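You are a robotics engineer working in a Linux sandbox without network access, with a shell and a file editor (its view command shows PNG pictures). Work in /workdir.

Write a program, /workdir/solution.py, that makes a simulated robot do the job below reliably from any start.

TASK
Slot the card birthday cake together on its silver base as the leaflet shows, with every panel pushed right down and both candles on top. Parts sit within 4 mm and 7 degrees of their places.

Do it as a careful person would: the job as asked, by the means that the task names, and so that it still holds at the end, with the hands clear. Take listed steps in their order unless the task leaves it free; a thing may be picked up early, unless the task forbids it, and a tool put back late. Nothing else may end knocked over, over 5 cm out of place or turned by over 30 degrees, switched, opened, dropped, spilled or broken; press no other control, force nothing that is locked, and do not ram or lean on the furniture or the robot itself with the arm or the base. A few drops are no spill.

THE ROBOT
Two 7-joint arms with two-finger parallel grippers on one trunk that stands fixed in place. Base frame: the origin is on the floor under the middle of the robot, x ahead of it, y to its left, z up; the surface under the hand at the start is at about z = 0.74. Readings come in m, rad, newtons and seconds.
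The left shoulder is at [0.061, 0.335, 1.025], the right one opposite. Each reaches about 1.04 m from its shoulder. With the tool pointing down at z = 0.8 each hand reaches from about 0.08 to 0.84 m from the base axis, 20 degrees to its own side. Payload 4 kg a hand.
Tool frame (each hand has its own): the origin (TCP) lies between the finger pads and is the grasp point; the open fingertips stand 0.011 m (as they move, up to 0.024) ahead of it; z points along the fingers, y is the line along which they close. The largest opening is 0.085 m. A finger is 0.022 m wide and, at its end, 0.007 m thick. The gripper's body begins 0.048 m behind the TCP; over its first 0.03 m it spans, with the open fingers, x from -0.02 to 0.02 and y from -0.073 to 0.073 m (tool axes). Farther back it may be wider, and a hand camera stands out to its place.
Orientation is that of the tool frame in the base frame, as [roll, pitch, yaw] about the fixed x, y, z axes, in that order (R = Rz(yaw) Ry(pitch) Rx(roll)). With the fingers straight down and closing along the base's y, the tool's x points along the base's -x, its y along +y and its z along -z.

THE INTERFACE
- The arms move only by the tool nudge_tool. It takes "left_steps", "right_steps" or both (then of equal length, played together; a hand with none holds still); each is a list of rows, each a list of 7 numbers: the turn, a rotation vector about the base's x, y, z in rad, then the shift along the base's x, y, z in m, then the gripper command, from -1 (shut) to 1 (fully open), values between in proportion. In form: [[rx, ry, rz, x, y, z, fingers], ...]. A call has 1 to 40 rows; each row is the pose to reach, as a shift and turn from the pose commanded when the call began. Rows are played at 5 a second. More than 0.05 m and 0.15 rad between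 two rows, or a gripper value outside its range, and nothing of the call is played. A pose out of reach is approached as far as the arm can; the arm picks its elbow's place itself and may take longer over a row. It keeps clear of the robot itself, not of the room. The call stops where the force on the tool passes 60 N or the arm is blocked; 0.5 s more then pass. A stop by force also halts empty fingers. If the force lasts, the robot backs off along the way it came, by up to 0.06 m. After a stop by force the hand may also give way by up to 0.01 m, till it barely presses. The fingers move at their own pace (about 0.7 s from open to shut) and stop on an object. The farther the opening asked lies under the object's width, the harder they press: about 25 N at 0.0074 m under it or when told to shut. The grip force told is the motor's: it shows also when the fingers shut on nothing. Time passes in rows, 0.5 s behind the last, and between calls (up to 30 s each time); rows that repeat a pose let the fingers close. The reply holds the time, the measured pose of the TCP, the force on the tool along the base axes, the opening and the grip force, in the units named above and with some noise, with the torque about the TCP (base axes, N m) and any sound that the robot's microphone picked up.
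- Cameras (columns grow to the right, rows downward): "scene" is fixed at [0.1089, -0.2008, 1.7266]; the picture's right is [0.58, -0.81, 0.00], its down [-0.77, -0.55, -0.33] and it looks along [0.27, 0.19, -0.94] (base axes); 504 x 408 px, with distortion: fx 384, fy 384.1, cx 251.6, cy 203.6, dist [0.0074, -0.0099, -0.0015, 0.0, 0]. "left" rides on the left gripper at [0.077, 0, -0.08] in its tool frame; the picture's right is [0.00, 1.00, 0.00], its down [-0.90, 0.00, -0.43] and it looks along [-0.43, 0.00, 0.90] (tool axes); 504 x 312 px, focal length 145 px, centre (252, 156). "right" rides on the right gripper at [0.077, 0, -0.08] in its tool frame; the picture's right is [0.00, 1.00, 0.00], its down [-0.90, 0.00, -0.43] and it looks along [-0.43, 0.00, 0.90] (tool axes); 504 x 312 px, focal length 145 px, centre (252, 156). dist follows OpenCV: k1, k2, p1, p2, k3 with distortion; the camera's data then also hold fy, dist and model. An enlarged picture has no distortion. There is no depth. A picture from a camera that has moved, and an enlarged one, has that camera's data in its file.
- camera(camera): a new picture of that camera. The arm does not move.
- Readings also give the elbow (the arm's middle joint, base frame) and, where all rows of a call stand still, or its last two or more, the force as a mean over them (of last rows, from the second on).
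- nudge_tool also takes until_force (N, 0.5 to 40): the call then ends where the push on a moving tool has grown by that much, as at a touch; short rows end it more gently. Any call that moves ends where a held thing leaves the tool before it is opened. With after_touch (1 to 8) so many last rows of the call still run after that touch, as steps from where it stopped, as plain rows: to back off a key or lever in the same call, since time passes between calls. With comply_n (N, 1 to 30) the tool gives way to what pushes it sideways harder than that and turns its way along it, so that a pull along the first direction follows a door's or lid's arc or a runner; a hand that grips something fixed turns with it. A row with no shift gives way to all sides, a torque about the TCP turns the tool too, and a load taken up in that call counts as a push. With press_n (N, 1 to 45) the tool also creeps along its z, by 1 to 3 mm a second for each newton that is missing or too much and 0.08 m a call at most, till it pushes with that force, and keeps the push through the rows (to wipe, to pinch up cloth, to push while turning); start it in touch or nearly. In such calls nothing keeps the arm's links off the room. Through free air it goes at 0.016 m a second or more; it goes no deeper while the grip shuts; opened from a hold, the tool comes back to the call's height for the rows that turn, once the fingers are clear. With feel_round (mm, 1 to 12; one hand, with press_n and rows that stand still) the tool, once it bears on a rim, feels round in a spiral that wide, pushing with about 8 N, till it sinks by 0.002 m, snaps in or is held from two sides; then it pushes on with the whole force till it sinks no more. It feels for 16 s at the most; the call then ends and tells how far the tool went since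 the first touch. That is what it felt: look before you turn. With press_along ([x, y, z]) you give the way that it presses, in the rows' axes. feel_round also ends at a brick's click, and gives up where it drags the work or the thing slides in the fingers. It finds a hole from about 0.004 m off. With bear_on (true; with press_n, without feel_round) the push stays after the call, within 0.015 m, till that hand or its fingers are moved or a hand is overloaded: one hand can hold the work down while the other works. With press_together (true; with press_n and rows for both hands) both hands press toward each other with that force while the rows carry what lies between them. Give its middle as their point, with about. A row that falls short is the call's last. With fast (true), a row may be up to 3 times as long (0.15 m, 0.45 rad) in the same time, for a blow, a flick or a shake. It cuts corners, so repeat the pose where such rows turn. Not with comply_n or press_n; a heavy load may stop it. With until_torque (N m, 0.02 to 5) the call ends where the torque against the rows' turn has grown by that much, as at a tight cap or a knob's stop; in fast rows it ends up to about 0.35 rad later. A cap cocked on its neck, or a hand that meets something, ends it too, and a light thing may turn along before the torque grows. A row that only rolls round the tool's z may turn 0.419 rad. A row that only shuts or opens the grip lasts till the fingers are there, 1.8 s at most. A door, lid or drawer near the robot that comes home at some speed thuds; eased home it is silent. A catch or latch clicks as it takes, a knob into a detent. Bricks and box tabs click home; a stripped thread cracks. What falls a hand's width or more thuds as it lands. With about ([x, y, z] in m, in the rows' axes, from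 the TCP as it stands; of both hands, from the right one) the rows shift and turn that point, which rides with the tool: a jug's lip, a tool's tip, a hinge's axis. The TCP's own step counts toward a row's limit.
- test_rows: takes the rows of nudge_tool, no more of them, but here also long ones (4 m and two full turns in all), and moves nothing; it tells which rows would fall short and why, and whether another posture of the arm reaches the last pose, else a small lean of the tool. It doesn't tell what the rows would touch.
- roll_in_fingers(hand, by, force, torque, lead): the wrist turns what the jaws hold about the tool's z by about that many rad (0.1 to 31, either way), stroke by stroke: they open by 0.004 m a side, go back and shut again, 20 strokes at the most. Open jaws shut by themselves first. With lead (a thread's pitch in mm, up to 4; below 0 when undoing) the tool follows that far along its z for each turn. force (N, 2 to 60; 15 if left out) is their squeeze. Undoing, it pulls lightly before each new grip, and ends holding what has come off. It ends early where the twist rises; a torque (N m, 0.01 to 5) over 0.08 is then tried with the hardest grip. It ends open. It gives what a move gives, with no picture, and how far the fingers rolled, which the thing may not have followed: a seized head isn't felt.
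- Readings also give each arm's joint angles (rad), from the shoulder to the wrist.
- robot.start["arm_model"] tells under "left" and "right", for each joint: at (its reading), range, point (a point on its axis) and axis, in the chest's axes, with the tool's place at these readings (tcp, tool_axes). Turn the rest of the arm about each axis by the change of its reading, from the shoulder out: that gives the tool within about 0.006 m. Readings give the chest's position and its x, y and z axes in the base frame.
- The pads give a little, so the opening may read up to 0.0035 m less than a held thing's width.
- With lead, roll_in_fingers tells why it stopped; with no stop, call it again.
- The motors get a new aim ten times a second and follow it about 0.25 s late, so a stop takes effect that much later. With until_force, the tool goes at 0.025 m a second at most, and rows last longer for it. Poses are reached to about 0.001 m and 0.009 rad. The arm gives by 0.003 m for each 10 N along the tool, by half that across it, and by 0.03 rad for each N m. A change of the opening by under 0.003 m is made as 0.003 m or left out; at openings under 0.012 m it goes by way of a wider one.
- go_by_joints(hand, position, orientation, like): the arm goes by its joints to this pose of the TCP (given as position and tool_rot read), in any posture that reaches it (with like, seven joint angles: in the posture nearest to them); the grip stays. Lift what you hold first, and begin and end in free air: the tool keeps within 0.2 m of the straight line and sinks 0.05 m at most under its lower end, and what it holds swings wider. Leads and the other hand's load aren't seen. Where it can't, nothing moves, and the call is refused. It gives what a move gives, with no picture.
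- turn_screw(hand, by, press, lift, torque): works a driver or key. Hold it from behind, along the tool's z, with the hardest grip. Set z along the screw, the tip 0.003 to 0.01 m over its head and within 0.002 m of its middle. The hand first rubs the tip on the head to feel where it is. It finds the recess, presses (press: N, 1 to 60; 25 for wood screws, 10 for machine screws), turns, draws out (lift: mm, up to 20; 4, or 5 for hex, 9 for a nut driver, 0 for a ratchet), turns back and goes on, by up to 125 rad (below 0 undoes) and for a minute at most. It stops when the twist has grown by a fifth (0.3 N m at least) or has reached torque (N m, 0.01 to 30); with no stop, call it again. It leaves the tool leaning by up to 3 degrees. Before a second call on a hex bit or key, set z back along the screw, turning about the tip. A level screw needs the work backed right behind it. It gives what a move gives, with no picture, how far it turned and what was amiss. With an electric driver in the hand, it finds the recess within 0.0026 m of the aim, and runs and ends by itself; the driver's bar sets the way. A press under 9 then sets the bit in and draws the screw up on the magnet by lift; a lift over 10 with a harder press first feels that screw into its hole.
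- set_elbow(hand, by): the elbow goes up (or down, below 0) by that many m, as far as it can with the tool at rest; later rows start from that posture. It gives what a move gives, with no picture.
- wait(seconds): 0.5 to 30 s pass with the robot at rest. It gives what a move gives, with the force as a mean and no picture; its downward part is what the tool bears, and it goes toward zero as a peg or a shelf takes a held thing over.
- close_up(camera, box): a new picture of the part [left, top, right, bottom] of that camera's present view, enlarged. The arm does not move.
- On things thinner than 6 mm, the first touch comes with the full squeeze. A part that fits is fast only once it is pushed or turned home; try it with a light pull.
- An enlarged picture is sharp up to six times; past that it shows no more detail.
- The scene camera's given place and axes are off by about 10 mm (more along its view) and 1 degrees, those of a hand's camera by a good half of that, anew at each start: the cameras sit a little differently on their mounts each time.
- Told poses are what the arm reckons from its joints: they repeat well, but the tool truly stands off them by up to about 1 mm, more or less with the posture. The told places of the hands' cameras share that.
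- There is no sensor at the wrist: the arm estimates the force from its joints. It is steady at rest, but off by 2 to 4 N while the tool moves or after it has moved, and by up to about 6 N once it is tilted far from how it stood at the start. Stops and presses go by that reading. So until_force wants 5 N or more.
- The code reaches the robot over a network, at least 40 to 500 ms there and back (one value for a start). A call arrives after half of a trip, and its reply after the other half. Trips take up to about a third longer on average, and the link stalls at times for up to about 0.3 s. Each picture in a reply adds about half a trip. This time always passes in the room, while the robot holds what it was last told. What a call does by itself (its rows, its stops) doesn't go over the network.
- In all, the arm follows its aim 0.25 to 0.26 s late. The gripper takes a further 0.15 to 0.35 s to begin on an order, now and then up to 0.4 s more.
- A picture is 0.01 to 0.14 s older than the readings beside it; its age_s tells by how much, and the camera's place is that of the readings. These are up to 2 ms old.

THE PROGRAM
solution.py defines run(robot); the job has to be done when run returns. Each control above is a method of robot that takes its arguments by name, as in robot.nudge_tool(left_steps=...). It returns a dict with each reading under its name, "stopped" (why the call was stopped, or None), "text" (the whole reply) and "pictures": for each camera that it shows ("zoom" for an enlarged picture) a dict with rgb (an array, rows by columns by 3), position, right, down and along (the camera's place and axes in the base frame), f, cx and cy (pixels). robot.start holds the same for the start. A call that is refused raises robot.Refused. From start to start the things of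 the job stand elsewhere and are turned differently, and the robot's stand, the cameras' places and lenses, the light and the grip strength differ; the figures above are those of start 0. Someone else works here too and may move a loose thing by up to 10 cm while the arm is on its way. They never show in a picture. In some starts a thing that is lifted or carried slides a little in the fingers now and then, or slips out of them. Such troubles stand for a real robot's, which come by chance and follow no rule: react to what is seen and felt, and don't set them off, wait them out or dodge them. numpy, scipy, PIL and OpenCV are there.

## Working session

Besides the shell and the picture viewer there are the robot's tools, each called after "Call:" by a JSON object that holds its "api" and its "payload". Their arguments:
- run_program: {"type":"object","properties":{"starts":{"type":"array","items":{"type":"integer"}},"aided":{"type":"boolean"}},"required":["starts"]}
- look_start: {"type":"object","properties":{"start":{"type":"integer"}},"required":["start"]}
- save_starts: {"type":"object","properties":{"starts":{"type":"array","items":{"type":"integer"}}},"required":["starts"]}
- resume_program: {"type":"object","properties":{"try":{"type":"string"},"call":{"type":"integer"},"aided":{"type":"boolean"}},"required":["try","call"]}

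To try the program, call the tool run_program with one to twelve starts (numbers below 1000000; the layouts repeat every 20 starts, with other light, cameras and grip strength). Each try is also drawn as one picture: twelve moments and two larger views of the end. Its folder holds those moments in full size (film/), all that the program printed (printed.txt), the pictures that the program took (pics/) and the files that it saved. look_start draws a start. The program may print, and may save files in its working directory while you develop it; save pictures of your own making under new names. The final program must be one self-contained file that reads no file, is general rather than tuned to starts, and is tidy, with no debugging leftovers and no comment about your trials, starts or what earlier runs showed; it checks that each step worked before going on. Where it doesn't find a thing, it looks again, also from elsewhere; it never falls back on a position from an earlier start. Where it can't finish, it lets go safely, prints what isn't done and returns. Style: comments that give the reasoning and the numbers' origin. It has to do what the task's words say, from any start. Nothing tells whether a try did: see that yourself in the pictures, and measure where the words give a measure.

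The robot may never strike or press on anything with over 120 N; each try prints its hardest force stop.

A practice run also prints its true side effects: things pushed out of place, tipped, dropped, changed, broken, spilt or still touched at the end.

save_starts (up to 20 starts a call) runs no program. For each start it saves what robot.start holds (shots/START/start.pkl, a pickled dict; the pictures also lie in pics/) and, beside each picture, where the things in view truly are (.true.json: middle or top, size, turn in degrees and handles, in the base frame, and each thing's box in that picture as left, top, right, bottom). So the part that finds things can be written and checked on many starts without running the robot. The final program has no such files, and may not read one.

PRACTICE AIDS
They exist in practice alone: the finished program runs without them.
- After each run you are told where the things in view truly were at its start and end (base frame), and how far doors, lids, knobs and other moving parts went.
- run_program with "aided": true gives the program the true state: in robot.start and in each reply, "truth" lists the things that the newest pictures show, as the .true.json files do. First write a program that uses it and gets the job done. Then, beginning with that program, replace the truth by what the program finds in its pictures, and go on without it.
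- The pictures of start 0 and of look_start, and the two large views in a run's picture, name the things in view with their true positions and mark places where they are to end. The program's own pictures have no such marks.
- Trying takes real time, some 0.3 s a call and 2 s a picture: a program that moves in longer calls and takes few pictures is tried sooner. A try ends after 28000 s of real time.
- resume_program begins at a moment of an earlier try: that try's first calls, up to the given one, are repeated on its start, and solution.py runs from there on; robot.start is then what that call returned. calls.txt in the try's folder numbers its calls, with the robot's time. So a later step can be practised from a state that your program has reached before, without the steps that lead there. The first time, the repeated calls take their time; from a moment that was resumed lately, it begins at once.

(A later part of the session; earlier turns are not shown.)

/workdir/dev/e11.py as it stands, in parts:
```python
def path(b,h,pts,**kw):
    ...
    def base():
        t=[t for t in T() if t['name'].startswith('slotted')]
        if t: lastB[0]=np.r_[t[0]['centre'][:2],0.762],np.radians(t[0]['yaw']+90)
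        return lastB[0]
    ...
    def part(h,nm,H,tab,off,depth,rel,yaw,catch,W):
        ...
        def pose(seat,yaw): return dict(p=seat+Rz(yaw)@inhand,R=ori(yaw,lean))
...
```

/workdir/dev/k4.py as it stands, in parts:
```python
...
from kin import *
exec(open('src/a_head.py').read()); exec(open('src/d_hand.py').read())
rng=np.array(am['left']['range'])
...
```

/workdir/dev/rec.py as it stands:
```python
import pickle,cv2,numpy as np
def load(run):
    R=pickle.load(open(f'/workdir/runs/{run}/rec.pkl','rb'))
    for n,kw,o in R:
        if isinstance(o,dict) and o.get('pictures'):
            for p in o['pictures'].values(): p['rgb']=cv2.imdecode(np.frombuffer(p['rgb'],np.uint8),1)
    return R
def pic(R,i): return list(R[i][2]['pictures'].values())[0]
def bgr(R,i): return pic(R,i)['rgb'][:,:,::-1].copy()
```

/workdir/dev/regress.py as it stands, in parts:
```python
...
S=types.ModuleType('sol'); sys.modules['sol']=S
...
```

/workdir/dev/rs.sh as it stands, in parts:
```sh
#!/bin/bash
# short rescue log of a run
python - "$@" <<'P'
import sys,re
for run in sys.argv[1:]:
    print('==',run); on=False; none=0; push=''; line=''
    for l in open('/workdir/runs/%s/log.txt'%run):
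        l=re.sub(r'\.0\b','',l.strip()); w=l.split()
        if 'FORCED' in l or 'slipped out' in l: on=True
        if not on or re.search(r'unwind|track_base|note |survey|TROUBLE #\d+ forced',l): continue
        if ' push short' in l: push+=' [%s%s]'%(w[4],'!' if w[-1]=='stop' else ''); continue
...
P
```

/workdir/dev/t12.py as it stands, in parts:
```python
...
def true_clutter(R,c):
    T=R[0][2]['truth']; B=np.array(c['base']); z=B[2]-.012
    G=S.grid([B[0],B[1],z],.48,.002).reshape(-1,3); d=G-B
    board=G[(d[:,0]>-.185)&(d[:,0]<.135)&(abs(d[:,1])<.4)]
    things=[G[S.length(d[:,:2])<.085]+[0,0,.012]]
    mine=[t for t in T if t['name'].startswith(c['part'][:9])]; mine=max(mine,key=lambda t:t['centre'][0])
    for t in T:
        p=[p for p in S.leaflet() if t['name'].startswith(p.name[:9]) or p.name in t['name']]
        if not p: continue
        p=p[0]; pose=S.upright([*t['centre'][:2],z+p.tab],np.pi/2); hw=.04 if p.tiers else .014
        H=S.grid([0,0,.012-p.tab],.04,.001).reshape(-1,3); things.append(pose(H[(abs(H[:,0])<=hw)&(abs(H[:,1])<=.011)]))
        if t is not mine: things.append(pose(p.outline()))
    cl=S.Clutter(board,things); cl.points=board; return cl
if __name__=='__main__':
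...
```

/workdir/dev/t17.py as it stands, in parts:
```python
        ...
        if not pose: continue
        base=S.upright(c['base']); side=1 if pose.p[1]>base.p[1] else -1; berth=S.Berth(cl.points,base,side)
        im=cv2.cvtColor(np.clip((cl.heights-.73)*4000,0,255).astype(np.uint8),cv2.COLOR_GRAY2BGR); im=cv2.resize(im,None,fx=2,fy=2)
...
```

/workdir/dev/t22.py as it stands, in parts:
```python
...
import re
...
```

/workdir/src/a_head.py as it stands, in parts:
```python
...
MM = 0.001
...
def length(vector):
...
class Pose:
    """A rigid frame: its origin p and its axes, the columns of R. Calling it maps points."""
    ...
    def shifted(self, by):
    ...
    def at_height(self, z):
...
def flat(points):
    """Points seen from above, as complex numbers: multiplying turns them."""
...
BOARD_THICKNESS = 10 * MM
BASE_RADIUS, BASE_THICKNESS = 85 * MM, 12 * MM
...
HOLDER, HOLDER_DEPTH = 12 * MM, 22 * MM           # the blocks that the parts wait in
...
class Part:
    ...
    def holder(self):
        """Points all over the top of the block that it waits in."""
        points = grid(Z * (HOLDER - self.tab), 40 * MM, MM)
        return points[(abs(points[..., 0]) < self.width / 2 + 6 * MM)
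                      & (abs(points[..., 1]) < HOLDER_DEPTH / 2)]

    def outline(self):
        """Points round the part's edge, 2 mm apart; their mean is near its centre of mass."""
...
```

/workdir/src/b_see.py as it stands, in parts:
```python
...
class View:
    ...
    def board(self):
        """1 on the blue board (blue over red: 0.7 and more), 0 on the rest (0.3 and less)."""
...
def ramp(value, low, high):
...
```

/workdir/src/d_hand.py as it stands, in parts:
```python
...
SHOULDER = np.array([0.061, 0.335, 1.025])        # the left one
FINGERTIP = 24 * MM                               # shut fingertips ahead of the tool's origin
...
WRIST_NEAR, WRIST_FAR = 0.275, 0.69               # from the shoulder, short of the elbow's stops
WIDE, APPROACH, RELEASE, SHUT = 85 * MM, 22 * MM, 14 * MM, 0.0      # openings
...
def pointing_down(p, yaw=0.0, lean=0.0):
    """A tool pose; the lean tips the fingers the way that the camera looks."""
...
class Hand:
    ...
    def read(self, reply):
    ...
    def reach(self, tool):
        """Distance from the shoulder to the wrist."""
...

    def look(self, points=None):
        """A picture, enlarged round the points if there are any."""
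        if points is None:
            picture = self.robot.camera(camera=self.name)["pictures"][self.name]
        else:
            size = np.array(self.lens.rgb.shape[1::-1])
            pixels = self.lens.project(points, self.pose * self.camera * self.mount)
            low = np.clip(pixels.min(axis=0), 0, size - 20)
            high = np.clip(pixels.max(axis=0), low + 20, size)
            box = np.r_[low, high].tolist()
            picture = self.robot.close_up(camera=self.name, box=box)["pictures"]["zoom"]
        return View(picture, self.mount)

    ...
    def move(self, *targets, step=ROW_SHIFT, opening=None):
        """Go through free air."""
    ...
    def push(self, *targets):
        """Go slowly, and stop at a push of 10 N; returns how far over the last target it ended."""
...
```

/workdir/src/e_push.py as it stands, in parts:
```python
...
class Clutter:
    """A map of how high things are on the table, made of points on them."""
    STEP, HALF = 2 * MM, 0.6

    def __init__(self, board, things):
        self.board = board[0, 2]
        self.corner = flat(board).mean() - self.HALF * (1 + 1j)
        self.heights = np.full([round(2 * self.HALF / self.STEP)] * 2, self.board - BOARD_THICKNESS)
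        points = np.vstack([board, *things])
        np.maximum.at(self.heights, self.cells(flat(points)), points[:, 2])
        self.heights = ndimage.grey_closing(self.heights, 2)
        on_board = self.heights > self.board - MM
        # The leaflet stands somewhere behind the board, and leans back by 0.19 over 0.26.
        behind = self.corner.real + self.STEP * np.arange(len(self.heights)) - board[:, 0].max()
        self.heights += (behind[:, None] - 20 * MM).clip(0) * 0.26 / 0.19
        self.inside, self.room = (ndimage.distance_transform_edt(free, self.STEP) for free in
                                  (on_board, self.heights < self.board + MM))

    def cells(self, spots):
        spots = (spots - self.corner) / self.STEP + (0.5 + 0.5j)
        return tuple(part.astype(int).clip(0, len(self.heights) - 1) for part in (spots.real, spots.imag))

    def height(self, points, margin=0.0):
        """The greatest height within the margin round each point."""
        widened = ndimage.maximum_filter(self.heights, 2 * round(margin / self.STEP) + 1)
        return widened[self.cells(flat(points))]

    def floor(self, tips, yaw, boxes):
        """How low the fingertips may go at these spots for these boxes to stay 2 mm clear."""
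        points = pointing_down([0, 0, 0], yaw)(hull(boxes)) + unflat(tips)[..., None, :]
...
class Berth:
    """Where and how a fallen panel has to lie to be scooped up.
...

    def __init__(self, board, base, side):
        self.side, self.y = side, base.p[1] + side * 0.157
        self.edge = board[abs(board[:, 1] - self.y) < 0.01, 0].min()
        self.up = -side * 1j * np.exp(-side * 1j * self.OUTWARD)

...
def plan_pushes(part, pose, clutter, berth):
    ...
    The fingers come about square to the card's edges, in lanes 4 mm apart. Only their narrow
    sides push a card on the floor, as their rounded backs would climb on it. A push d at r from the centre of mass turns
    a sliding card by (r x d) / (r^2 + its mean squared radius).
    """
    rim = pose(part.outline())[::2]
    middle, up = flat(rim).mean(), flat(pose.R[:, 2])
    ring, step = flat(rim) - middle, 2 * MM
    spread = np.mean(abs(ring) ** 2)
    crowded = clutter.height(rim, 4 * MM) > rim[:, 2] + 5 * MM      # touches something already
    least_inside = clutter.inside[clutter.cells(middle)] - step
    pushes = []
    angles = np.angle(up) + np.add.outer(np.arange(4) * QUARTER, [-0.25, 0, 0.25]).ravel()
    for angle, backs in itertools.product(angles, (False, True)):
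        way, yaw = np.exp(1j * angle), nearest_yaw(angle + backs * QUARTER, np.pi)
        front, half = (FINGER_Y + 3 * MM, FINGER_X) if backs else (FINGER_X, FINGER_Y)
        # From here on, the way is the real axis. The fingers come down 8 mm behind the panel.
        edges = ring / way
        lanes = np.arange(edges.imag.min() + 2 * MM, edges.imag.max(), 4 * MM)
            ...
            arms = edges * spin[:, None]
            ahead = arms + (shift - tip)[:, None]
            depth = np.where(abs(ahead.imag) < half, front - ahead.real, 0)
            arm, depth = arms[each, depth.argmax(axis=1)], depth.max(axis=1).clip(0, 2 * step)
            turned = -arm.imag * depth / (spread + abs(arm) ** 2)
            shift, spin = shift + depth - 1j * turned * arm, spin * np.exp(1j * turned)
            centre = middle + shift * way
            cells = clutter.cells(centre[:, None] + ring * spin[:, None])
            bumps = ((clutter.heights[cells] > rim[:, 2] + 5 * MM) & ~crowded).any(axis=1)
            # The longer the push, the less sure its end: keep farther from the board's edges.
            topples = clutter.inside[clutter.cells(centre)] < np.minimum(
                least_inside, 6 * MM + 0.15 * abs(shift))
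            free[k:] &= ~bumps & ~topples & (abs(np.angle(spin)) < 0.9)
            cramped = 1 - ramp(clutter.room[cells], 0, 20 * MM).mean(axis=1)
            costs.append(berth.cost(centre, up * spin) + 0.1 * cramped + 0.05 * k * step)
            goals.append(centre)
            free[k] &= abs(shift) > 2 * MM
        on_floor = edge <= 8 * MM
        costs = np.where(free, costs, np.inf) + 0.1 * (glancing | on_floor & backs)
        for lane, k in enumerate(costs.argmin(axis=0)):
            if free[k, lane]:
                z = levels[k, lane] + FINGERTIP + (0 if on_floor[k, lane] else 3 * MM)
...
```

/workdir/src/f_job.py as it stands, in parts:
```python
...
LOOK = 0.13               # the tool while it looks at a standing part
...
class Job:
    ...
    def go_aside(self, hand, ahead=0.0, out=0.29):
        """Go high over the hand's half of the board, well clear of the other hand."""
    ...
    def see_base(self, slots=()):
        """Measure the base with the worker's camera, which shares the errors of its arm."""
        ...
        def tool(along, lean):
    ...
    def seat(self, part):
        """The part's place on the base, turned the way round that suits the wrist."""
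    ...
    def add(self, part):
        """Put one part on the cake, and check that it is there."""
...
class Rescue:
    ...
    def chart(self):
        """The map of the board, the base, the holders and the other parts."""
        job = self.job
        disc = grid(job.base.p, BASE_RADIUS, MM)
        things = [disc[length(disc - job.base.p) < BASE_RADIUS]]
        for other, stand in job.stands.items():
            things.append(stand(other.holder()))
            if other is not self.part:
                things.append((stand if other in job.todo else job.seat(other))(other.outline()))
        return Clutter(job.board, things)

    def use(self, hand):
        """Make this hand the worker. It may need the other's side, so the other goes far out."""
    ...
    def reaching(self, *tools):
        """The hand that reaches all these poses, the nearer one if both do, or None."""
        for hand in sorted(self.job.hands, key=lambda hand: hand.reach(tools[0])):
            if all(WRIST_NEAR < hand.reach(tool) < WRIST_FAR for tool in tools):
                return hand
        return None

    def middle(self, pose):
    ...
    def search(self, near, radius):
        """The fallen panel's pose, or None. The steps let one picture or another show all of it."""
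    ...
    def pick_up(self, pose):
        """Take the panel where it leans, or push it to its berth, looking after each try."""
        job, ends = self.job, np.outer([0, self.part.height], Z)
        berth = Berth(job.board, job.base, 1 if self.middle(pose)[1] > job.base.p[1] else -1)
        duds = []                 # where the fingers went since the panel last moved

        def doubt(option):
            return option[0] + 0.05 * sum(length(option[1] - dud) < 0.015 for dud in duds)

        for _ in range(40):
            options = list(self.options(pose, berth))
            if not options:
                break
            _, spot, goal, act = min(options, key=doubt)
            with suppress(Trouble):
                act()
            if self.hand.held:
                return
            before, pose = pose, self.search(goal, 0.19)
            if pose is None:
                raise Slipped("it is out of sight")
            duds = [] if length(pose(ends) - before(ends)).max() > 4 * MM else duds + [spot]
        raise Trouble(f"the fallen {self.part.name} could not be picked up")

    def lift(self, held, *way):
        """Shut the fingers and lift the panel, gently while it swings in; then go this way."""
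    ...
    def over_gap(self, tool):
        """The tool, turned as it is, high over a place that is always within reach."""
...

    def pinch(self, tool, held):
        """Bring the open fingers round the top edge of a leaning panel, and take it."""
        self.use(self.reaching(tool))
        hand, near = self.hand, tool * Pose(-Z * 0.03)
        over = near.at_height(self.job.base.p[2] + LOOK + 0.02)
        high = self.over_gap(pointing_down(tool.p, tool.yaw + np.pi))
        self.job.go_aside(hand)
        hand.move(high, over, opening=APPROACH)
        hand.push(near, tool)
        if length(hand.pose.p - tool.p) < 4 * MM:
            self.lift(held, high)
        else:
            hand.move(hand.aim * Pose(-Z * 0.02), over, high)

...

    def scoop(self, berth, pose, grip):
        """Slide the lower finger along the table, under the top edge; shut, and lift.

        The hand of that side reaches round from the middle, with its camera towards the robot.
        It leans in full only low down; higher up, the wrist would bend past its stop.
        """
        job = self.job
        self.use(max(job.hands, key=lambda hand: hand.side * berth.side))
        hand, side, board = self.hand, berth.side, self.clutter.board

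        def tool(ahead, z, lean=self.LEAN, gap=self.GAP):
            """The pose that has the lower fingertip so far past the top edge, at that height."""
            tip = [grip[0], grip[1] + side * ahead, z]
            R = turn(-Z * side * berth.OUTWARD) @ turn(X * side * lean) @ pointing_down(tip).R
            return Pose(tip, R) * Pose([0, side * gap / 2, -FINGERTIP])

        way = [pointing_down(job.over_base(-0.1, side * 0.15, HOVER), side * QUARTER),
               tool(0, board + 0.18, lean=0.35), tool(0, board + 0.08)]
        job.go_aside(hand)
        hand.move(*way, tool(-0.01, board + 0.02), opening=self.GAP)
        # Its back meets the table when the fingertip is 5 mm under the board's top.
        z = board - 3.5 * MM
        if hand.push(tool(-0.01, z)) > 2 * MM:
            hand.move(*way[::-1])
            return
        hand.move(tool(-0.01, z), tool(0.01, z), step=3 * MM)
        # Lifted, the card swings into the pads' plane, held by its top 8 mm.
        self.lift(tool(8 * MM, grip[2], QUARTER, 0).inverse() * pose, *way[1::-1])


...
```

```bash
cd /workdir && cat dev/regress.py; cat dev/summ.py; cat dev/fallset.py; du -sh runs; df -h . | tail -1
```

```text
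"""Current vision on the captured calls; prints where it differs."""
import sys,glob,os,types,pickle,numpy as np,time
sys.path.insert(0,'/workdir/dev')
from rec import *
S=types.ModuleType('sol'); sys.modules['sol']=S
exec(''.join(open(f).read() for f in sorted(glob.glob('/workdir/src/*.py'))),S.__dict__)
if __name__=='__main__':
  parts={p.name:p for p in S.leaflet()}; n=0; D=[]; T=[]
  for f in sorted(glob.glob('/workdir/cases/%s*.pkl'%(sys.argv[1] if len(sys.argv)>1 else ''))):
    run=os.path.basename(f)[:-4]; R=load(run)
    for c in pickle.load(open(f,'rb')):
        v=S.View(pic(R,c['i']),S.Pose(*c['mount'])); t=time.time()
        r=getattr(S,c['fn'])(v,parts[c['part']],S.Pose(*c['guess'])); n+=1; T.append(time.time()-t)
        if (r is None)!=(c['res'] is None): print(run,c['i'],c['fn'],c['part'],'was',c['res'] is not None,'now',r is not None)
        elif r is not None:
            d=(r.p-c['res'][0])*1e3; D.append(np.linalg.norm(d))
            if D[-1]>0.5: print(run,c['i'],c['fn'],c['part'],'moved',d.round(1))
  print(n,'cases; median move %.3f; time max %.1f mean %.2f'%(np.median(D),max(T),np.mean(T)))
"""Summary of dev runs: python dev/summ.py 014"""
import sys,glob,re,pickle,numpy as np
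for d in sorted(glob.glob(f'/workdir/runs/{sys.argv[1]}_start*'),key=lambda d:int(d.split('start')[1])):
    L=open(d+'/log.txt').read().split('\n'); R=pickle.load(open(d+'/rec.pkl','rb'))
    O=[o for n,k,o in R if isinstance(o,dict) and 'left_elbow' in o]
    taps=[];n=0;press=[];t0=0;held=[]
    for i,l in enumerate(L):
        if ' note ' in l: n+=1
        if ' take ' in l: t0=float(l.split()[0])
        if ' note ' in l and 'True' in l: held.append(float(l.split()[0])-t0)
        if ' lower ' in l: taps.append('%d%s'%(n,'' if 'True' in l else 'x')); n=0
        if ' press_down ' in l: press.append('%.1f'%(float(L[i-1].split('short')[1].split()[0])-6))
    lean=[re.search(r'lean (\S+)',l).group(1) for l in L if 'see_candle' in l and 'lean' in l]
    print('==',d.split('/')[-1],'t=%d'%O[-1]['clock'],open(d+'/printed.txt').read().strip()[:150].replace('\n',' | '))
    print('   taps',' '.join(taps),'| press',' '.join(press),'| lean',' '.join(lean),'| held %.1f'%np.mean(held or [0]))
    for l in L:
        e=re.search(r'err \[(.*?)\]',l); bad=e and max(abs(float(v)) for v in e.group(1).split(','))>3
        if bad or re.search('TROUBLE|STOP|TEXT|REFUSED|match_held|put_back|cage|logfail|(take|press_down) .*False|(match_\\w+|track_base|see_candle) None',l): print('  ',l[:170])
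# match_fallen on all the rescue pictures of some runs, with the job's real state
import sys,os; os.environ['OMP_NUM_THREADS']=os.environ['OPENBLAS_NUM_THREADS']='1'
sys.path.insert(0,'/workdir/dev')
from regress import *
import re,cv2
class Replay:
    class Refused(Exception): pass
    def __init__(s,R): s.R=R; s.start=R[0][2]; s.k=0
    def __getattr__(s,n):
        def f(**kw):
            s.k+=1; assert s.R[s.k][0]==n,(s.k,n,s.R[s.k][0]); return s.R[s.k][2]
        return f
def job_of(run):
    R=load(run); j=S.Job(Replay(R)); j.find_base(); j.calibrate(j.worker); j.go_aside(j.worker); j.calibrate(j.watcher); j.take_stock()
    return R,j
def cases(run):
    done=0; out=[]
    for l in open(f'/workdir/runs/{run}/log.txt'):
        if re.search(r'#\d+ add ',l): done+=1
        m=re.search(r'#(\d+) match_fallen',l)
        if m: out.append((int(m.group(1)),done))
    return out
def setup(R,j,i,done):
    j.todo=j.parts[done:]; part=j.todo[0]; hand=[h for h in j.hands if h.name==R[i][1]['camera']][0]
    T=R[i][2]['truth']
    for t in T:
        if 'slotted' in t['name']: j.base=S.upright([*t['centre'][:2],j.base.p[2]],np.radians((t['yaw']+180)%180-90))
    homes=[j.seat(p)(S.Z*(p.height-p.tab)/2) for p in j.parts[:done] if p.name==part.name]
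    mine=[t for t in T if t['name'].startswith(part.name[:9]) and all(S.length(t['centre']-h)>.006 for h in homes)]
    return S.View(pic(R,i),hand.mount),part,S.Rescue(j,part).clutter,mine
def work(run):
    R,j=job_of(run); out=[]
    for i,done in cases(run)[::STEP]:
        v,p,cl,mine=setup(R,j,i,done); t0=time.time(); S.match_fallen.score=0
        r=S.match_fallen(v,p,cl); t0=time.time()-t0
        size=np.array(v.rgb.shape[1::-1]); vis=[]
        for t in mine:
            a=np.radians(t['yaw']); e=np.array(t['centre'])+np.outer([-1,1],[np.cos(a),np.sin(a),0])*p.width/2; u=v.project(e)
            if (u>8).all() and (u<size-8).all() and t['tilt']>8: vis.append(t)
        if r:
            c=r(S.Z*(p.height-p.tab)/2); t=min(mine,key=lambda t:S.length(c-t['centre'])) if mine else None
            err=S.length(c-t['centre'])*1e3 if t else 999
            kind='ok' if err<8 else 'FALSE'
            out.append((run,i,p.name,kind,'err %.0f tilt %.0f/%s score %.2f'%(err,np.degrees(np.arccos(r.R[2,2])),t and t['tilt'],S.match_fallen.score),t0,S.match_fallen.score))
        else: out.append((run,i,p.name,'MISS' if vis else 'none',str([(t['centre'],t['tilt']) for t in vis]),t0,0))
    return out
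STEP=int(os.environ.get('STEP',1))
if __name__=='__main__':
    import multiprocessing as mp,collections
    runs=[os.path.basename(d) for a in sys.argv[1:] for d in sorted(glob.glob('/workdir/runs/%s*'%a))]
    with mp.Pool(os.cpu_count()) as P: O=sum(P.map(work,runs,1),[])
    pickle.dump(O,open('/tmp/fallset.pkl','wb'))
    for run in runs:
        o=[x for x in O if x[0]==run]; print(run,dict(collections.Counter(x[3] for x in o)),'max %.1fs'%max([x[5] for x in o]+[0]))
        for kind in ('MISS','FALSE'):
            if any(x[3]==kind for x in o): print('   ',kind,[(x[1],x[2][:8])+((round(x[6],2),) if kind=='FALSE' else ()) for x in o if x[3]==kind][:14])
    for kind in ('ok','FALSE'): print(kind,'scores',np.percentile([x[6] for x in O if x[3]==kind] or [0],[0,5,25,50,75,95,100]).round(2))
3.0G	runs
/dev/vda        252G  4.5G   77G   6% /
```

```bash
cd /workdir && dev/rs.sh 044_start14 | tail -48 | cut -c1-200; python dev/t22.py 044_start14 | tail -30 | cut -c1-150
```

```text
#146 shove right [252,257,750] -> [200,219] True goal [248,162] [4!] [0.6] | #149 fallen at [252,169,753] up -114 tilt 90 0.83 e3 ttilt 90
#156 scoop True left width 2.3 [-0.1]
#159 held from guess [-3.2,-0.7,-2.1] tilt -1.1 e1 ttilt 1
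#168 retrieve tall pink True
#180 add tall pink
FORCED DROP #191 row 6 of 10 at [443,89,952]
#196 fallen at [448,178,763] up -147 tilt 82 0.88 e3 ttilt 82
#202 shove left [454,118,762] -> [533,170] True goal [479,207] [3.9!] [-0.7] | #204 fallen at [457,185,761] up -130 tilt 80 0.88 e3 ttilt 78
#210 shove left [482,125,762] -> [508,179] True goal [463,212] [3.9] [0.1] | #212 fallen at [457,186,761] up -129 tilt 78 0.89 e3 ttilt 77
#218 shove left [520,125,753] -> [505,145] False goal [445,199] [-0.2] [-0] | #220 fallen at [445,200,760] up -127 tilt 82 0.89 e2 ttilt 80
#226 shove left [471,145,762] -> [499,182] True goal [457,224] [3.8!] [-0.1] | #228 fallen at [445,200,760] up -127 tilt 80 0.90 e3 ttilt 80
#234 shove left [514,143,753] -> [504,156] False goal [441,205] [-0.6] [-0] | #236 fallen at [440,205,759] up -127 tilt 82 0.87 e2 ttilt 80
#242 shove left [470,148,762] -> [499,187] True goal [453,222] [3.9!] [0.1] | #244 fallen at [440,205,759] up -127 tilt 82 0.87 e2 ttilt 80
#250 shove left [511,152,753] -> [501,165] False goal [435,210] [-0.7] [1.6] | #252 fallen at [440,206,759] up -128 tilt 82 0.86 e2 ttilt 80
#258 shove left [522,169,753] -> [507,175] False goal [433,209] [-0.5] [2.6] | #260 fallen at [439,206,759] up -131 tilt 82 0.87 e2 ttilt 80
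#266 shove left [500,142,753] -> [492,154] False goal [435,210] [0.4] [1.5] | #268 fallen at [439,207,760] up -132 tilt 82 0.88 e2 ttilt 80
#274 shove left [394,171,762] -> [399,181] True goal [441,209] [3.8!] [-0.4] | #276 fallen at [440,209,759] up -133 tilt 82 0.87 e2 ttilt 80
#282 shove left [383,184,762] -> [388,194] True goal [442,211] [-0.4] [-0] | #284 fallen at [441,209,759] up -134 tilt 82 0.88 e2 ttilt 80
#290 shove left [374,194,753] -> [384,200] False goal [443,210] [-0.1] [0.5] | #292 fallen at [442,210,760] up -135 tilt 82 0.88 e3 ttilt 80
#298 shove left [475,254,750] -> [465,248] True goal [440,208] [3.9!] [0.3] | #300 fallen at [440,208,760] up -133 tilt 80 0.88 e3 ttilt 80
#306 shove left [372,223,753] -> [382,217] False goal [443,207] [-0.2] [-0] | #308 fallen at [444,208,759] up -129 tilt 82 0.87 e3 ttilt 81
#314 shove left [469,150,762] -> [509,179] True goal [464,222] [3.9] [-0.3] | #316 fallen at [445,208,759] up -129 tilt 80 0.87 e3 ttilt 81
#322 shove left [508,147,753] -> [499,158] False goal [441,213] [-0.1] [0.5] | #324 fallen at [442,212,759] up -129 tilt 82 0.87 e3 ttilt 81
#330 shove left [467,153,762] -> [504,181] True goal [459,223] [3.7] [-0.4] | #332 fallen at [442,212,759] up -129 tilt 82 0.85 e3 ttilt 81
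#338 shove left [434,147,762] -> [445,161] True goal [446,219] [3.7!] [-0.3] | #340 fallen at [446,214,754] up -125 tilt 88 0.84 e3 ttilt 90
#346 shove left [513,157,750] -> [505,167] True goal [443,217] [4!] [0.5] | #348 fallen at [446,214,753] up -125 tilt 90 0.85 e3 ttilt 90
#354 shove left [523,174,750] -> [514,181] True goal [442,216] [3.9!] [0.6] | #356 fallen at [446,214,753] up -125 tilt 90 0.85 e3 ttilt 90
#362 shove left [517,219,750] -> [508,212] True goal [444,213] [3.8] [1] | #364 fallen at [445,213,753] up -127 tilt 90 0.85 e3 ttilt 90
#370 shove left [480,161,750] -> [471,168] True goal [442,216] [4.1!] [0.3] | #372 fallen at [445,213,753] up -128 tilt 90 0.85 e3 ttilt 90
#378 shove left [497,241,750] -> [487,233] True goal [441,211] [3.9] [0.4] | #380 fallen at [442,210,754] up -128 tilt 88 0.85 e3 ttilt 90
#386 shove left [512,156,750] -> [502,169] True goal [437,215] [4] [2.6!] | #388 fallen at [443,210,753] up -128 tilt 90 0.84 e3 ttilt 90
#394 shove left [520,169,750] -> [511,176] True goal [439,212] [3.9] [1.4] | #396 fallen at [442,211,753] up -128 tilt 90 0.85 e3 ttilt 90
#402 shove left [473,256,750] -> [463,249] True goal [440,209] [3.8] [0.2] | #404 fallen at [441,207,754] up -124 tilt 88 0.83 e4 ttilt 90
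#410 shove left [521,167,750] -> [512,178] True goal [438,209] [3.9] [1.9] | #412 fallen at [441,207,754] up -124 tilt 88 0.83 e3 ttilt 90
#418 shove left [513,155,750] -> [503,165] True goal [438,211] [3.9!] [2.5] | #420 fallen at [441,208,754] up -124 tilt 90 0.85 e3 ttilt 90
#426 shove left [472,253,750] -> [463,245] True goal [439,205] [4.1!] [0.1] | #428 fallen at [439,204,754] up -121 tilt 88 0.84 e3 ttilt 90
#434 shove left [510,152,750] -> [499,163] True goal [433,209] [4!] [0.2] | #436 fallen at [433,210,753] up -120 tilt 90 0.87 e3 ttilt 90
#442 shove left [510,165,750] -> [499,176] True goal [428,214] [4] [1.6] | #444 fallen at [433,209,753] up -121 tilt 90 0.87 e3 ttilt 90
#450 shove left [521,186,750] -> [505,190] True goal [426,211] [3.8] [1!] | #452 fallen at [432,209,754] up -121 tilt 88 0.86 e3 ttilt 90
#458 shove left [467,251,750] -> [459,243] True goal [430,206] [3.9!] [0.4] | #460 fallen at [430,204,754] up -118 tilt 88 0.85 e3 ttilt 90
#466 shove left [508,163,750] -> [497,173] True goal [425,208] [4] [0.3] | #468 fallen at [424,208,753] up -118 tilt 90 0.88 e3 ttilt 90
#474 shove left [498,160,750] -> [486,171] True goal [418,213] [3.9!] [0.3] | #476 fallen at [418,213,754] up -117 tilt 88 0.87 e4 ttilt 90
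#482 shove left [503,184,750] -> [492,193] True goal [415,215] [4] [0.9] | #484 fallen at [414,215,753] up -117 tilt 90 0.87 e3 ttilt 90
#490 shove left [489,169,750] -> [477,180] True goal [407,220] [4.1] [0.2] | #492 fallen at [407,221,753] up -116 tilt 88 0.84 e3 ttilt 90
#498 shove left [447,170,750] -> [458,192] True goal [410,228] [3.8] [0.7!] | #500 fallen at [412,227,753] up -107 tilt 90 0.84 e3 ttilt 90
#506 shove left [463,180,750] -> [464,198] True goal [410,231] [4] [0.2] | #508 fallen at [415,229,753] up -102 tilt 90 0.85 e3 ttilt 90
#514 shove left [502,214,750] -> [488,214] True goal [410,229] [4] [2.5] | #516 fallen at [413,228,753] up -104 tilt 90 0.86 e3 ttilt 90
TROUBLE #516 the fallen medium pink could not be picked up
start14 226 len 46 went 47 z0 761.9 z1 762.3 F0 [-1.6, 1.0, 0.6] F [-0.5, 0.0, -0.3] 
start14 242 len 49 went 48 z0 762.0 z1 762.6 F0 [-0.9, 0.0, 0.1] F [-2.0, 0.6, -0.5] 
start14 274 len 11 went 12 z0 761.9 z1 762.0 F0 [-1.2, 1.4, 0.5] F [-0.1, 0.3, -1.1] 
start14 282 len 11 went 11 z0 757.7 z1 762.1 F0 [-0.5, 0.8, 0.0] F [-0.5, 0.4, -1.0] 
start14 298 len 12 went 11 z0 750.0 z1 750.0 F0 [-0.6, 1.6, 1.4] F [1.2, 1.1, 2.6] 
start14 314 len 49 went 50 z0 762.0 z1 762.2 F0 [-1.7, 1.0, 9.0] F [-0.4, 0.2, -0.8] 
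start14 330 len 46 went 47 z0 761.8 z1 761.9 F0 [-2.0, 1.2, 6.8] F [-0.1, 1.3, -1.0] 
start14 338 len 18 went 18 z0 761.8 z1 762.0 F0 [0.0, 1.1, -0.1] F [-1.6, 1.6, -0.5] 
start14 346 len 13 went 9 z0 750.1 z1 750.3 F0 [0.1, 1.2, 0.3] F [2.7, -2.0, -0.3] 
start14 354 len 11 went 8 z0 750.0 z1 750.3 F0 [-0.9, 0.3, 0.2] F [3.9, -2.6, -0.6] 
start14 362 len 11 went 11 z0 749.9 z1 750.6 F0 [-3.7, -0.2, 8.6] F [0.7, 1.7, 1.3] 
start14 370 len 11 went 8 z0 750.2 z1 750.2 F0 [-0.7, -0.2, -0.3] F [2.5, -2.7, -1.3] 
start14 378 len 13 went 12 z0 750.0 z1 750.1 F0 [-3.3, 1.8, 7.3] F [-0.1, 1.0, -0.6] 
start14 386 len 16 went 16 z0 750.1 z1 752.4 F0 [-3.2, 1.6, 7.3] F [0.1, -0.4, -0.3] the force on the tool changed by as much as was asked; the comman
start14 394 len 11 went 8 z0 750.0 z1 751.1 F0 [-3.1, 0.8, 6.3] F [3.3, -2.7, -0.9] 
start14 402 len 12 went 12 z0 749.9 z1 749.8 F0 [-2.2, 0.8, 8.6] F [0.4, 1.9, -1.1] 
start14 410 len 14 went 11 z0 750.0 z1 751.6 F0 [-2.1, 1.2, 7.3] F [5.2, -3.2, -0.8] 
start14 418 len 14 went 12 z0 750.0 z1 752.2 F0 [-1.6, 0.2, 0.6] F [1.0, -0.2, 3.4] 
start14 426 len 12 went 12 z0 750.2 z1 750.0 F0 [-0.2, 0.9, 0.6] F [0.6, 0.5, -0.6] 
start14 434 len 16 went 15 z0 750.1 z1 750.0 F0 [-1.7, 0.5, 0.3] F [1.7, -0.4, 2.0] 
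start14 442 len 16 went 10 z0 750.1 z1 751.4 F0 [-2.5, 1.7, 8.7] F [5.7, -4.6, -1.1] 
start14 450 len 16 went 9 z0 749.9 z1 750.6 F0 [-2.1, 2.1, 8.1] F [1.8, 0.1, 0.0] the force on the tool changed by as much as was asked; the commanded
start14 458 len 11 went 11 z0 750.0 z1 750.1 F0 [-0.7, 1.8, 0.6] F [1.5, 3.3, 1.8] 
start14 466 len 15 went 16 z0 750.1 z1 750.1 F0 [-2.2, 2.1, 7.6] F [-0.7, 0.1, -0.1] 
start14 474 len 16 went 16 z0 750.0 z1 750.0 F0 [-1.5, 1.0, 0.1] F [0.1, -0.1, 1.4] 
start14 482 len 14 went 13 z0 750.1 z1 750.7 F0 [-3.8, 0.6, 7.1] F [-0.5, 0.4, 0.9] 
start14 490 len 16 went 16 z0 750.2 z1 750.1 F0 [-2.2, 1.7, 8.4] F [-1.1, 0.4, -1.2] 
start14 498 len 25 went 19 z0 749.9 z1 750.3 F0 [-2.1, 1.5, 7.7] F [-1.0, 0.6, -0.8] the force on the tool changed by as much as was asked; the comman
start14 506 len 18 went 18 z0 750.1 z1 750.0 F0 [-3.4, 2.2, 7.2] F [-1.6, -0.5, -0.9] 
start14 514 len 14 went 12 z0 750.1 z1 752.3 F0 [-2.9, 0.6, 7.6] F [1.2, 0.4, 3.4] 
```

```bash
cd /workdir && for f in runs/0*/log.txt; do grep -n -B2 -A3 "slipped out" $f | grep -q . && { echo "== $f"; grep -B3 "slipped out" $f | grep -E "take |slipped|note |FORCED|scoop|pinch" | cut -c1-110; }; done | head -90
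```

```text
== runs/014_start2/log.txt
 183.3 TROUBLE #96 it slipped out of the fingers
== runs/014_start28/log.txt
 144.8 TROUBLE #76 it slipped out of the fingers
== runs/014_start30/log.txt
 199.5 TROUBLE #97 it slipped out of the fingers
 265.1 TROUBLE #128 it slipped out of the fingers
== runs/027_start28/log.txt
 114.0 #58 take medium pink panel True 
 116.5 TROUBLE #59 it slipped out of the fingers
== runs/028_start102/log.txt
 444.5 #248 take candle True 
 446.0 TROUBLE #249 it slipped out of the fingers
== runs/028_start105/log.txt
  70.0 #36 take tall pink panel True 
  72.6 TROUBLE #37 it slipped out of the fingers
== runs/028_start106/log.txt
 507.2 #296 take candle True 
 508.6 TROUBLE #297 it slipped out of the fingers
== runs/028_start110/log.txt
 129.1 #68 take medium pink panel True 
 130.9 TROUBLE #69 it slipped out of the fingers
== runs/040_start7/log.txt
 120.0 #63 take medium pink panel None 
 121.7 TROUBLE #64 it slipped out of the fingers
 467.8 TROUBLE #200 it slipped out of the fingers
 499.3 TROUBLE #212 it slipped out of the fingers
 555.1 TROUBLE #236 it slipped out of the fingers
 665.3 TROUBLE #281 it slipped out of the fingers
 697.0 TROUBLE #293 it slipped out of the fingers
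 730.6 TROUBLE #307 it slipped out of the fingers
 762.1 TROUBLE #319 it slipped out of the fingers
== runs/042_start1/log.txt
 428.5 TROUBLE #187 it slipped out of the fingers
== runs/042_start4/log.txt
 296.7 TROUBLE #119 it slipped out of the fingers
 327.2 TROUBLE #128 it slipped out of the fingers
== runs/042_start7/log.txt
 468.7 TROUBLE #202 it slipped out of the fingers
 518.0 TROUBLE #218 it slipped out of the fingers
 635.3 TROUBLE #255 it slipped out of the fingers
 665.8 TROUBLE #264 it slipped out of the fingers
 716.9 TROUBLE #280 it slipped out of the fingers
 767.5 TROUBLE #296 it slipped out of the fingers
 797.7 TROUBLE #305 it slipped out of the fingers
 828.0 TROUBLE #314 it slipped out of the fingers
== runs/043_start12/log.txt
 981.3 #481 take low pink panel None 
 982.9 TROUBLE #482 it slipped out of the fingers
```

```bash
cd /workdir && cp -r src old/src_v5 && python - <<'P'
import re
def sub(path, old, new):
    s=open(path).read(); assert s.count(old)==1,(path,old,s.count(old)); open(path,'w').write(s.replace(old,new))
e='src/e_push.py'; f='src/f_job.py'; a='src/a_head.py'
sub(e,'''    """A map of how high things are on the table, made of points on them."""
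    STEP, HALF = 2 * MM, 0.6

    def __init__(self, board, things):
        self.board = board[0, 2]
        self.corner = flat(board).mean() - self.HALF * (1 + 1j)
        self.heights = np.full([round(2 * self.HALF / self.STEP)] * 2, self.board - BOARD_THICKNESS)
        points = np.vstack([board, *things])
        np.maximum.at(self.heights, self.cells(flat(points)), points[:, 2])
        self.heights = ndimage.grey_closing(self.heights, 2)
        on_board = self.heights > self.board - MM
        # The leaflet stands somewhere behind the board, and leans back by 0.19 over 0.26.
        behind = self.corner.real + self.STEP * np.arange(len(self.heights)) - board[:, 0].max()
        self.heights += (behind[:, None] - 20 * MM).clip(0) * 0.26 / 0.19
        self.inside, self.room = (ndimage.distance_transform_edt(free, self.STEP) for free in
                                  (on_board, self.heights < self.board + MM))

    def cells(self, spots):
        spots = (spots - self.corner) / self.STEP + (0.5 + 0.5j)
        return tuple(part.astype(int).clip(0, len(self.heights) - 1) for part in (spots.real, spots.imag))
''','''    """Maps of the table, made of points on the board, on the tops of blocks and round cards.

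    heights, undersides: how high things are, and how much room there is under them.
    inside: the distance to the board's edge. room: that to the nearest thing; negative within it.
    """
    STEP, CELLS = 2 * MM, 600

    def __init__(self, board, blocks, cards):
        self.board = board[0, 2]
        self.corner = flat(board).mean() - self.STEP * self.CELLS / 2 * (1 + 1j)
        heights = np.full([self.CELLS] * 2, self.board - BOARD_THICKNESS)
        points = np.vstack([board, *blocks, *cards])
        np.maximum.at(heights, self.cells(flat(points)), points[:, 2])
        heights = ndimage.grey_closing(heights, 2)

        undersides = np.full_like(heights, np.inf)
        points = np.vstack([*(block * [1, 1, 0] for block in blocks), *cards])
        np.minimum.at(undersides, self.cells(flat(points)), points[:, 2])
        self.undersides = np.nan_to_num(ndimage.minimum_filter(undersides, 3), posinf=0)

        # The leaflet stands somewhere behind the board, and leans back by 0.19 over 0.26.
        behind = self.corner.real + self.STEP * np.arange(self.CELLS) - board[:, 0].max()
        self.heights = heights + (behind[:, None] - 20 * MM).clip(0) * 0.26 / 0.19
        distance = partial(ndimage.distance_transform_edt, sampling=self.STEP)
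        self.inside = distance(heights > self.board - MM)
        free = self.heights < self.board + MM
        self.room = distance(free) - distance(~free)

    def cells(self, spots):
        spots = (spots - self.corner) / self.STEP + (0.5 + 0.5j)
        return tuple(k.astype(int).clip(0, self.CELLS - 1) for k in (spots.real, spots.imag))

    def stops(self, cells, z):
        """Whether something is in the way of a card's edge at that height."""
        return (self.heights[cells] > z + 5 * MM) & (self.undersides[cells] < z + 2 * MM)
''')
sub(e,'''    def __init__(self, board, base, side):
        self.side, self.y = side, base.p[1] + side * 0.157
''','''    def __init__(self, board, near):
        middle = (board[:, 1].min() + board[:, 1].max()) / 2
        self.side = side = 1 if near[1] > middle else -1
        self.y = middle + side * 0.157
''')
sub(e,'''    crowded = clutter.height(rim, 4 * MM) > rim[:, 2] + 5 * MM      # touches something already
''','''    # Where it touches something already, the maps' error is allowed for: 3 mm deeper into it.
    crowded = clutter.height(rim, 4 * MM) > rim[:, 2] + 5 * MM
    least_room = np.where(crowded, clutter.room[clutter.cells(flat(rim))].clip(max=0) - 3 * MM, 0)
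''')
sub(e,'''            bumps = ((clutter.heights[cells] > rim[:, 2] + 5 * MM) & ~crowded).any(axis=1)
''','''            room = clutter.room[cells]
            bumps = (clutter.stops(cells, rim[:, 2]) & (room < least_room)).any(axis=1)
''')
sub(e,'cramped = 1 - ramp(clutter.room[cells], 0, 20 * MM).mean(axis=1)','cramped = 1 - ramp(room, 0, 20 * MM).mean(axis=1)')
sub(f,'''        things = [disc[length(disc - job.base.p) < BASE_RADIUS]]
        for other, stand in job.stands.items():
            things.append(stand(other.holder()))
            if other is not self.part:
                things.append((stand if other in job.todo else job.seat(other))(other.outline()))
        return Clutter(job.board, things)
''','''        holders = [stand(other.holder()) for other, stand in job.stands.items()]
        cards = [(stand if other in job.todo else job.seat(other))(other.outline())
                 for other, stand in job.stands.items() if other is not self.part]
        return Clutter(job.board, [disc[length(disc - job.base.p) < BASE_RADIUS], *holders], cards)
''')
sub(f,'''        berth = Berth(job.board, job.base, 1 if self.middle(pose)[1] > job.base.p[1] else -1)
''','''        berth = Berth(job.board, self.middle(pose))
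''')
sub(a,'''        return points[(abs(points[..., 0]) < self.width / 2 + 6 * MM)
                      & (abs(points[..., 1]) < HOLDER_DEPTH / 2)]
''','''        return points[(abs(points[..., 0]) < self.width / 2 + 6 * MM)
                      & (abs(points[..., 1]) < HOLDER_DEPTH / 2)]
''')
P
sed -i 's/    things=\[G\[S.length(d\[:,:2\])<.085\]+\[0,0,.012\]\]/    things=[G[S.length(d[:,:2])<.085]+[0,0,.012]]; cards=[]/; s/if t is not mine: things.append/if t is not mine: cards.append/; s/S.Clutter(board,things)/S.Clutter(board,things,cards)/' dev/t12.py
sed -i 's/S.Berth(cl.points,base,side)/S.Berth(cl.points,pose.p)/' dev/t17.py
python dev/t17.py 0 | grep -v pinches
```

```text
032_start0 medium cream panel ok 7 1.0s
032_start1 low pink panel ok 4 0.7s
032_start1 medium cream panel ok 3 1.0s
032_start2 tall cream panel ok 6 1.2s
032_start3 medium pink panel ok 3 1.0s
032_start3 tall cream panel ok 24 1.2s
032_start4 tall pink panel ok 4 1.3s
032_start4 low cream panel ok 3 0.7s
032_start5 low pink panel ok 3 0.7s
032_start5 medium cream panel ok 7 1.0s
032_start6 medium pink panel ok 4 1.0s
032_start6 low cream panel ok 2 0.7s
032_start7 low cream panel ok 2 0.8s
```

```bash
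cd /workdir && cat > dev/t23.py <<'P'
# cross-body reach: distance of the wrist from the other shoulder
import sys; sys.path.insert(0,'/workdir/dev')
from regress import *
from scipy.spatial.transform import Rotation
for d in sorted(glob.glob('/workdir/runs/04[2-9]_start*')):
    run=os.path.basename(d); R=load(run); out=[]
    for i,(n,k,o) in enumerate(R):
        if n!='nudge_tool' or not isinstance(o,dict): continue
        h='left' if 'left_steps' in k else 'right'; s=1 if h=='left' else -1
        T=S.Pose(o[h+'_position'],Rotation.from_euler('xyz',o[h+'_tool_rot']).as_matrix()); w=T(-S.Z*S.WRIST)
        dist=abs(S.flat(w-S.SHOULDER*[1,-s,1])); bad='other arm' in o['text']
        other='right' if s==1 else 'left'
        if dist<0.24 or bad: out.append('%d:%s d%.0f (%.0f,%.0f,%.0f) yaw%.0f oe%s%s'%(i,h[0],dist*1e3,*(T.p*1e3),np.degrees(T.yaw),np.round(np.array(o[other+'_elbow'])*100).astype(int).tolist(),' BAD' if bad else ''))
    if out: print(run); print('  '+'\n  '.join([x for x in out if 'BAD' in x]+sorted([x for x in out if 'BAD' not in x],key=lambda x:int(x.split(' d')[1].split()[0]))[:4]))
P
python dev/t23.py
```

```text
042_start1
  170:r d215 (248,227,775) yaw48 oe[26, 32, 139]
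  171:r d215 (249,230,993) yaw48 oe[26, 32, 139]
  176:r d217 (262,252,768) yaw60 oe[26, 32, 139]
  177:r d217 (242,215,768) yaw60 oe[26, 32, 139]
042_start4
  109:r d158 (173,224,768) yaw-85 oe[27, 36, 139]
  110:r d160 (173,220,993) yaw-85 oe[27, 36, 139]
  107:r d170 (174,208,893) yaw-85 oe[27, 36, 139]
  108:r d170 (174,208,767) yaw-85 oe[27, 36, 139]
043_start11
  152:l d172 (260,8,790) yaw167 oe[27, -35, 139]
  153:l d173 (260,8,766) yaw167 oe[27, -35, 139]
  155:l d184 (260,28,766) yaw167 oe[27, -35, 139]
  154:l d185 (260,28,766) yaw167 oe[27, -35, 139]
043_start4
  263:r d183 (238,286,993) yaw-87 oe[27, 35, 139] BAD
  225:r d189 (191,197,768) yaw79 oe[27, 35, 139]
  226:r d191 (191,194,993) yaw79 oe[27, 35, 139]
  235:r d196 (248,277,775) yaw63 oe[27, 35, 139]
  223:r d197 (189,185,892) yaw79 oe[27, 35, 139]
043_start5
  340:l d170 (210,54,789) yaw168 oe[26, -33, 139]
  341:l d170 (211,54,766) yaw167 oe[26, -33, 139]
  146:l d177 (210,63,790) yaw168 oe[26, -33, 139]
  147:l d177 (210,62,766) yaw168 oe[26, -33, 139]
044_start14
  144:r d181 (200,220,774) yaw36 oe[27, 36, 139]
  142:r d206 (252,257,891) yaw36 oe[27, 36, 139]
  143:r d206 (252,257,774) yaw36 oe[27, 36, 139]
  151:l d210 (208,102,789) yaw167 oe[25, -29, 140]
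044_start4
  226:r d183 (231,267,901) yaw-25 oe[27, 35, 139] BAD
  233:r d198 (252,285,899) yaw-86 oe[27, 35, 139] BAD
  248:r d198 (253,286,899) yaw-88 oe[27, 35, 139] BAD
  249:r d199 (253,286,906) yaw-88 oe[27, 35, 139] BAD
  227:r d182 (230,268,991) yaw-25 oe[27, 35, 139]
  234:r d199 (253,285,992) yaw-86 oe[27, 35, 139]
  251:r d199 (253,286,992) yaw-88 oe[11, 35, 144]
```

```bash
cd /workdir && python - <<'P'
def sub(path, old, new):
    s=open(path).read(); assert s.count(old)==1,(path,old,s.count(old)); open(path,'w').write(s.replace(old,new))
d='src/d_hand.py'; f='src/f_job.py'
sub(d,'''    def look(self, points=None):
''','''    def reaches(self, tool):
        """Whether the arm gets there. It needs 0.08 m beside the other arm's shoulder and elbow."""
        return WRIST_NEAR < self.reach(tool) < WRIST_FAR and -self.side * tool.p[1] < SHOULDER[1] - 0.08

    def look(self, points=None):
''')
sub(f,'''        for hand in sorted(self.job.hands, key=lambda hand: hand.reach(tools[0])):
            if all(WRIST_NEAR < hand.reach(tool) < WRIST_FAR for tool in tools):
                return hand
        return None
''','''        able = [hand for hand in self.job.hands if all(map(hand.reaches, tools))]
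        return min(able, key=lambda hand: hand.reach(tools[0]), default=None)
''')
s=open(f).read()
i=s.index('    def pinch(self, tool, held):'); j=s.index('    def scoop(self, berth')
s=s[:i]+'''    def withdraw(self, first):
        """Make this first step, out of touch, and go back up to the gap."""
        hand = self.hand
        off = hand.aim.shifted(first)
        clear = off.at_height(max(off.p[2] + 0.02, self.job.base.p[2] + LOOK))
        hand.move(off, off.shifted(Z * 0.02), clear, self.over_gap(off))

    def pinch(self, tool, held):
        """Bring the open fingers round the top edge of a leaning panel, and take it."""
        self.use(self.reaching(tool))
        hand, near = self.hand, tool * Pose(-Z * 0.03)
        high = self.over_gap(pointing_down(tool.p, tool.yaw + np.pi))
        self.job.go_aside(hand)
        with suppress(Trouble):
            hand.move(high, near.at_height(self.job.base.p[2] + LOOK + 0.02), opening=APPROACH)
            hand.push(near, tool)
        if length(hand.pose.p - tool.p) < 4 * MM:
            self.lift(held, high)
        else:
            self.withdraw(-tool.R[:, 2] * 0.02)

    def shove(self, push):
        """Come down behind the panel and push it; it may push the base along, so look at that."""
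        job = self.job
        self.use(self.reaching(push.start, push.end))
        hand, back = self.hand, push.start.p - push.end.p
        job.go_aside(hand)
        with suppress(Trouble):
            hand.move(self.over_gap(push.start), push.start.at_height(job.base.p[2] + LOOK), opening=SHUT)
            self.sweep(push)
        self.withdraw(back / length(back) * 3 * MM + Z * MM)
        job.see_base()
        self.clutter = self.chart()

    def sweep(self, push):
        """Lower the shut tips and run them along, as long as they neither stick nor ride up.

        They ride up on a flat card unless they run right on the floor, so that is felt first.
        They may rub on the board, but would drag the loose base or a holder along.
        """
        hand, z = self.hand, push.start.p[2]
        feel = 4 * MM if push.on_floor else 0
        over = hand.push(push.start.shifted(-Z * feel))
        if over > feel + 3 * MM:                  # they came down on something
            return
        if push.on_floor and over > MM:
            loose = z - FINGERTIP > self.clutter.board + MM
            z = hand.pose.p[2] + (0.5 if loose else -0.3) * MM
        stages = int(length(push.end.p - push.start.p) / 0.025) + 2
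        for spot in np.linspace(push.start.p, push.end.p, stages):
            target = Pose(spot, push.start.R).at_height(z)
            if hand.push(target) > 1.5 * MM or length(hand.pose.p - target.p) > 4 * MM:
                return

'''+s[j:]
open(f,'w').write(s)
P
grep -n "see_base" src/*.py
```

```text
src/f_job.py:133:    def see_base(self, slots=()):
src/f_job.py:151:            self.see_base(slots)
src/f_job.py:332:            self.see_base()
src/f_job.py:336:            self.see_base()
src/f_job.py:615:        job.see_base()
```

```bash
cd /workdir && cat > dev/t24.py <<'P'
# things that jumped between pictures (aided runs), not held
import sys; sys.path.insert(0,'/workdir/dev')
from regress import *
import re
for d in sorted(glob.glob('/workdir/runs/0[0-4]*_start*')):
    run=os.path.basename(d)
    if not os.path.exists(d+'/log.txt'): continue
    L=open(d+'/log.txt').read()
    if 'FORCED' in L: L=L[:L.index('FORCED')]
    big=[l[:110] for l in L.split('\n') if (m:=re.search(r'track_base moved \[(.*?)\]',l)) and np.linalg.norm(eval(m.group(1)))>3 or 'track_base None' in l]
    if big: print(run,big[:3])
P
python dev/t24.py; ls runs/028_start100; grep -il "moved\|someone" runs/028_start1*/*.txt | head -3
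```

```text
026_start43 [' 233.4 #127 track_base moved [1.99, 3.88] yaw -0.07 err [0.2, 0.4, 0.2] tyaw -90.0 ttilt 0 ', ' 709.1 #377 track_base moved [-0.69, -3.96] yaw -0.15 err [0.6, 1.2, 0.2] tyaw -90.0 ttilt 0 ', ' 766.8 #398 track_base moved [2.6, -1.67] yaw -0.15 err [0.1, 1.1, 0.2] tyaw -90.0 ttilt 0 ']
040_start7 [' 411.5 #174 track_base None ', ' 411.5 #176 track_base None ', ' 429.5 #183 track_base None ']
calls.txt
film
film.png
log.txt
pics
printed.txt
rec.pkl
solution.py
runs/028_start100/log.txt
runs/028_start101/log.txt
runs/028_start102/log.txt
```

```bash
cd /workdir && cat > dev/t25.py <<'P'
# things that were moved on the table (aided runs)
import sys; sys.path.insert(0,'/workdir/dev')
from regress import *
n=0
for d in sorted(glob.glob('/workdir/runs/0[0-4]*_start*')):
    run=os.path.basename(d)
    if not os.path.exists(d+'/rec.pkl'): continue
    R=pickle.load(open(d+'/rec.pkl','rb'))
    if not isinstance(R[0][2],dict) or not R[0][2].get('truth'): continue
    n+=1; T0=R[0][2]['truth']; said=set()
    for i,(nm,k,o) in enumerate(R):
        if not isinstance(o,dict): continue
        for t in o.get('truth',[]):
            same=[u for u in T0 if u['name']==t['name']]
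            if not same or t['name'] in said: continue
            u=min(same,key=lambda u:np.linalg.norm(np.subtract(u['centre'],t['centre']))); dd=np.subtract(t['centre'],u['centre'])
            if 0.012<np.linalg.norm(dd[:2])<0.12 and abs(dd[2])<0.001 and not t.get('tilt'):
                print(run,i,t['name'],(dd*1e3).round(),u.get('yaw'),t.get('yaw')); said.add(t['name'])
print(n,[t['name'] for t in T0])
P
python dev/t25.py | cut -c1-400 | tail -40
```

```text
026_start43 578 slotted silver base [ 9. -9.  0.] -90.0 -90.0
034_start1 117 slotted silver base [-26.   2.   0.] -90.0 -79.0
040_start1 52 slotted silver base [-8. 35.  0.] -90.0 -90.0
040_start4 53 slotted silver base [-18.  69.   0.] -90.0 -87.0
042_start4 53 slotted silver base [-3. 26.  0.] -90.0 -87.0
043_start12 188 birthday cake leaflet [14.  0.  0.] -85.0 -88.0
043_start4 153 birthday cake leaflet [19. -5.  0.] -90.0 -93.0
044_start10 176 slotted silver base [-6. 35.  0.] -90.0 -84.0
044_start14 52 slotted silver base [-1. 73.  0.] -90.0 -90.0
54 ['low pink card panel', 'medium pink card panel', 'tall pink card panel', 'medium pink card panel', 'low pink card panel', 'low cream card panel', 'medium cream card panel', 'tall cream card panel', 'medium cream card panel', 'low cream card panel', 'card candle', 'card candle', 'slotted silver base', 'blue project board', 'birthday cake leaflet']
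```

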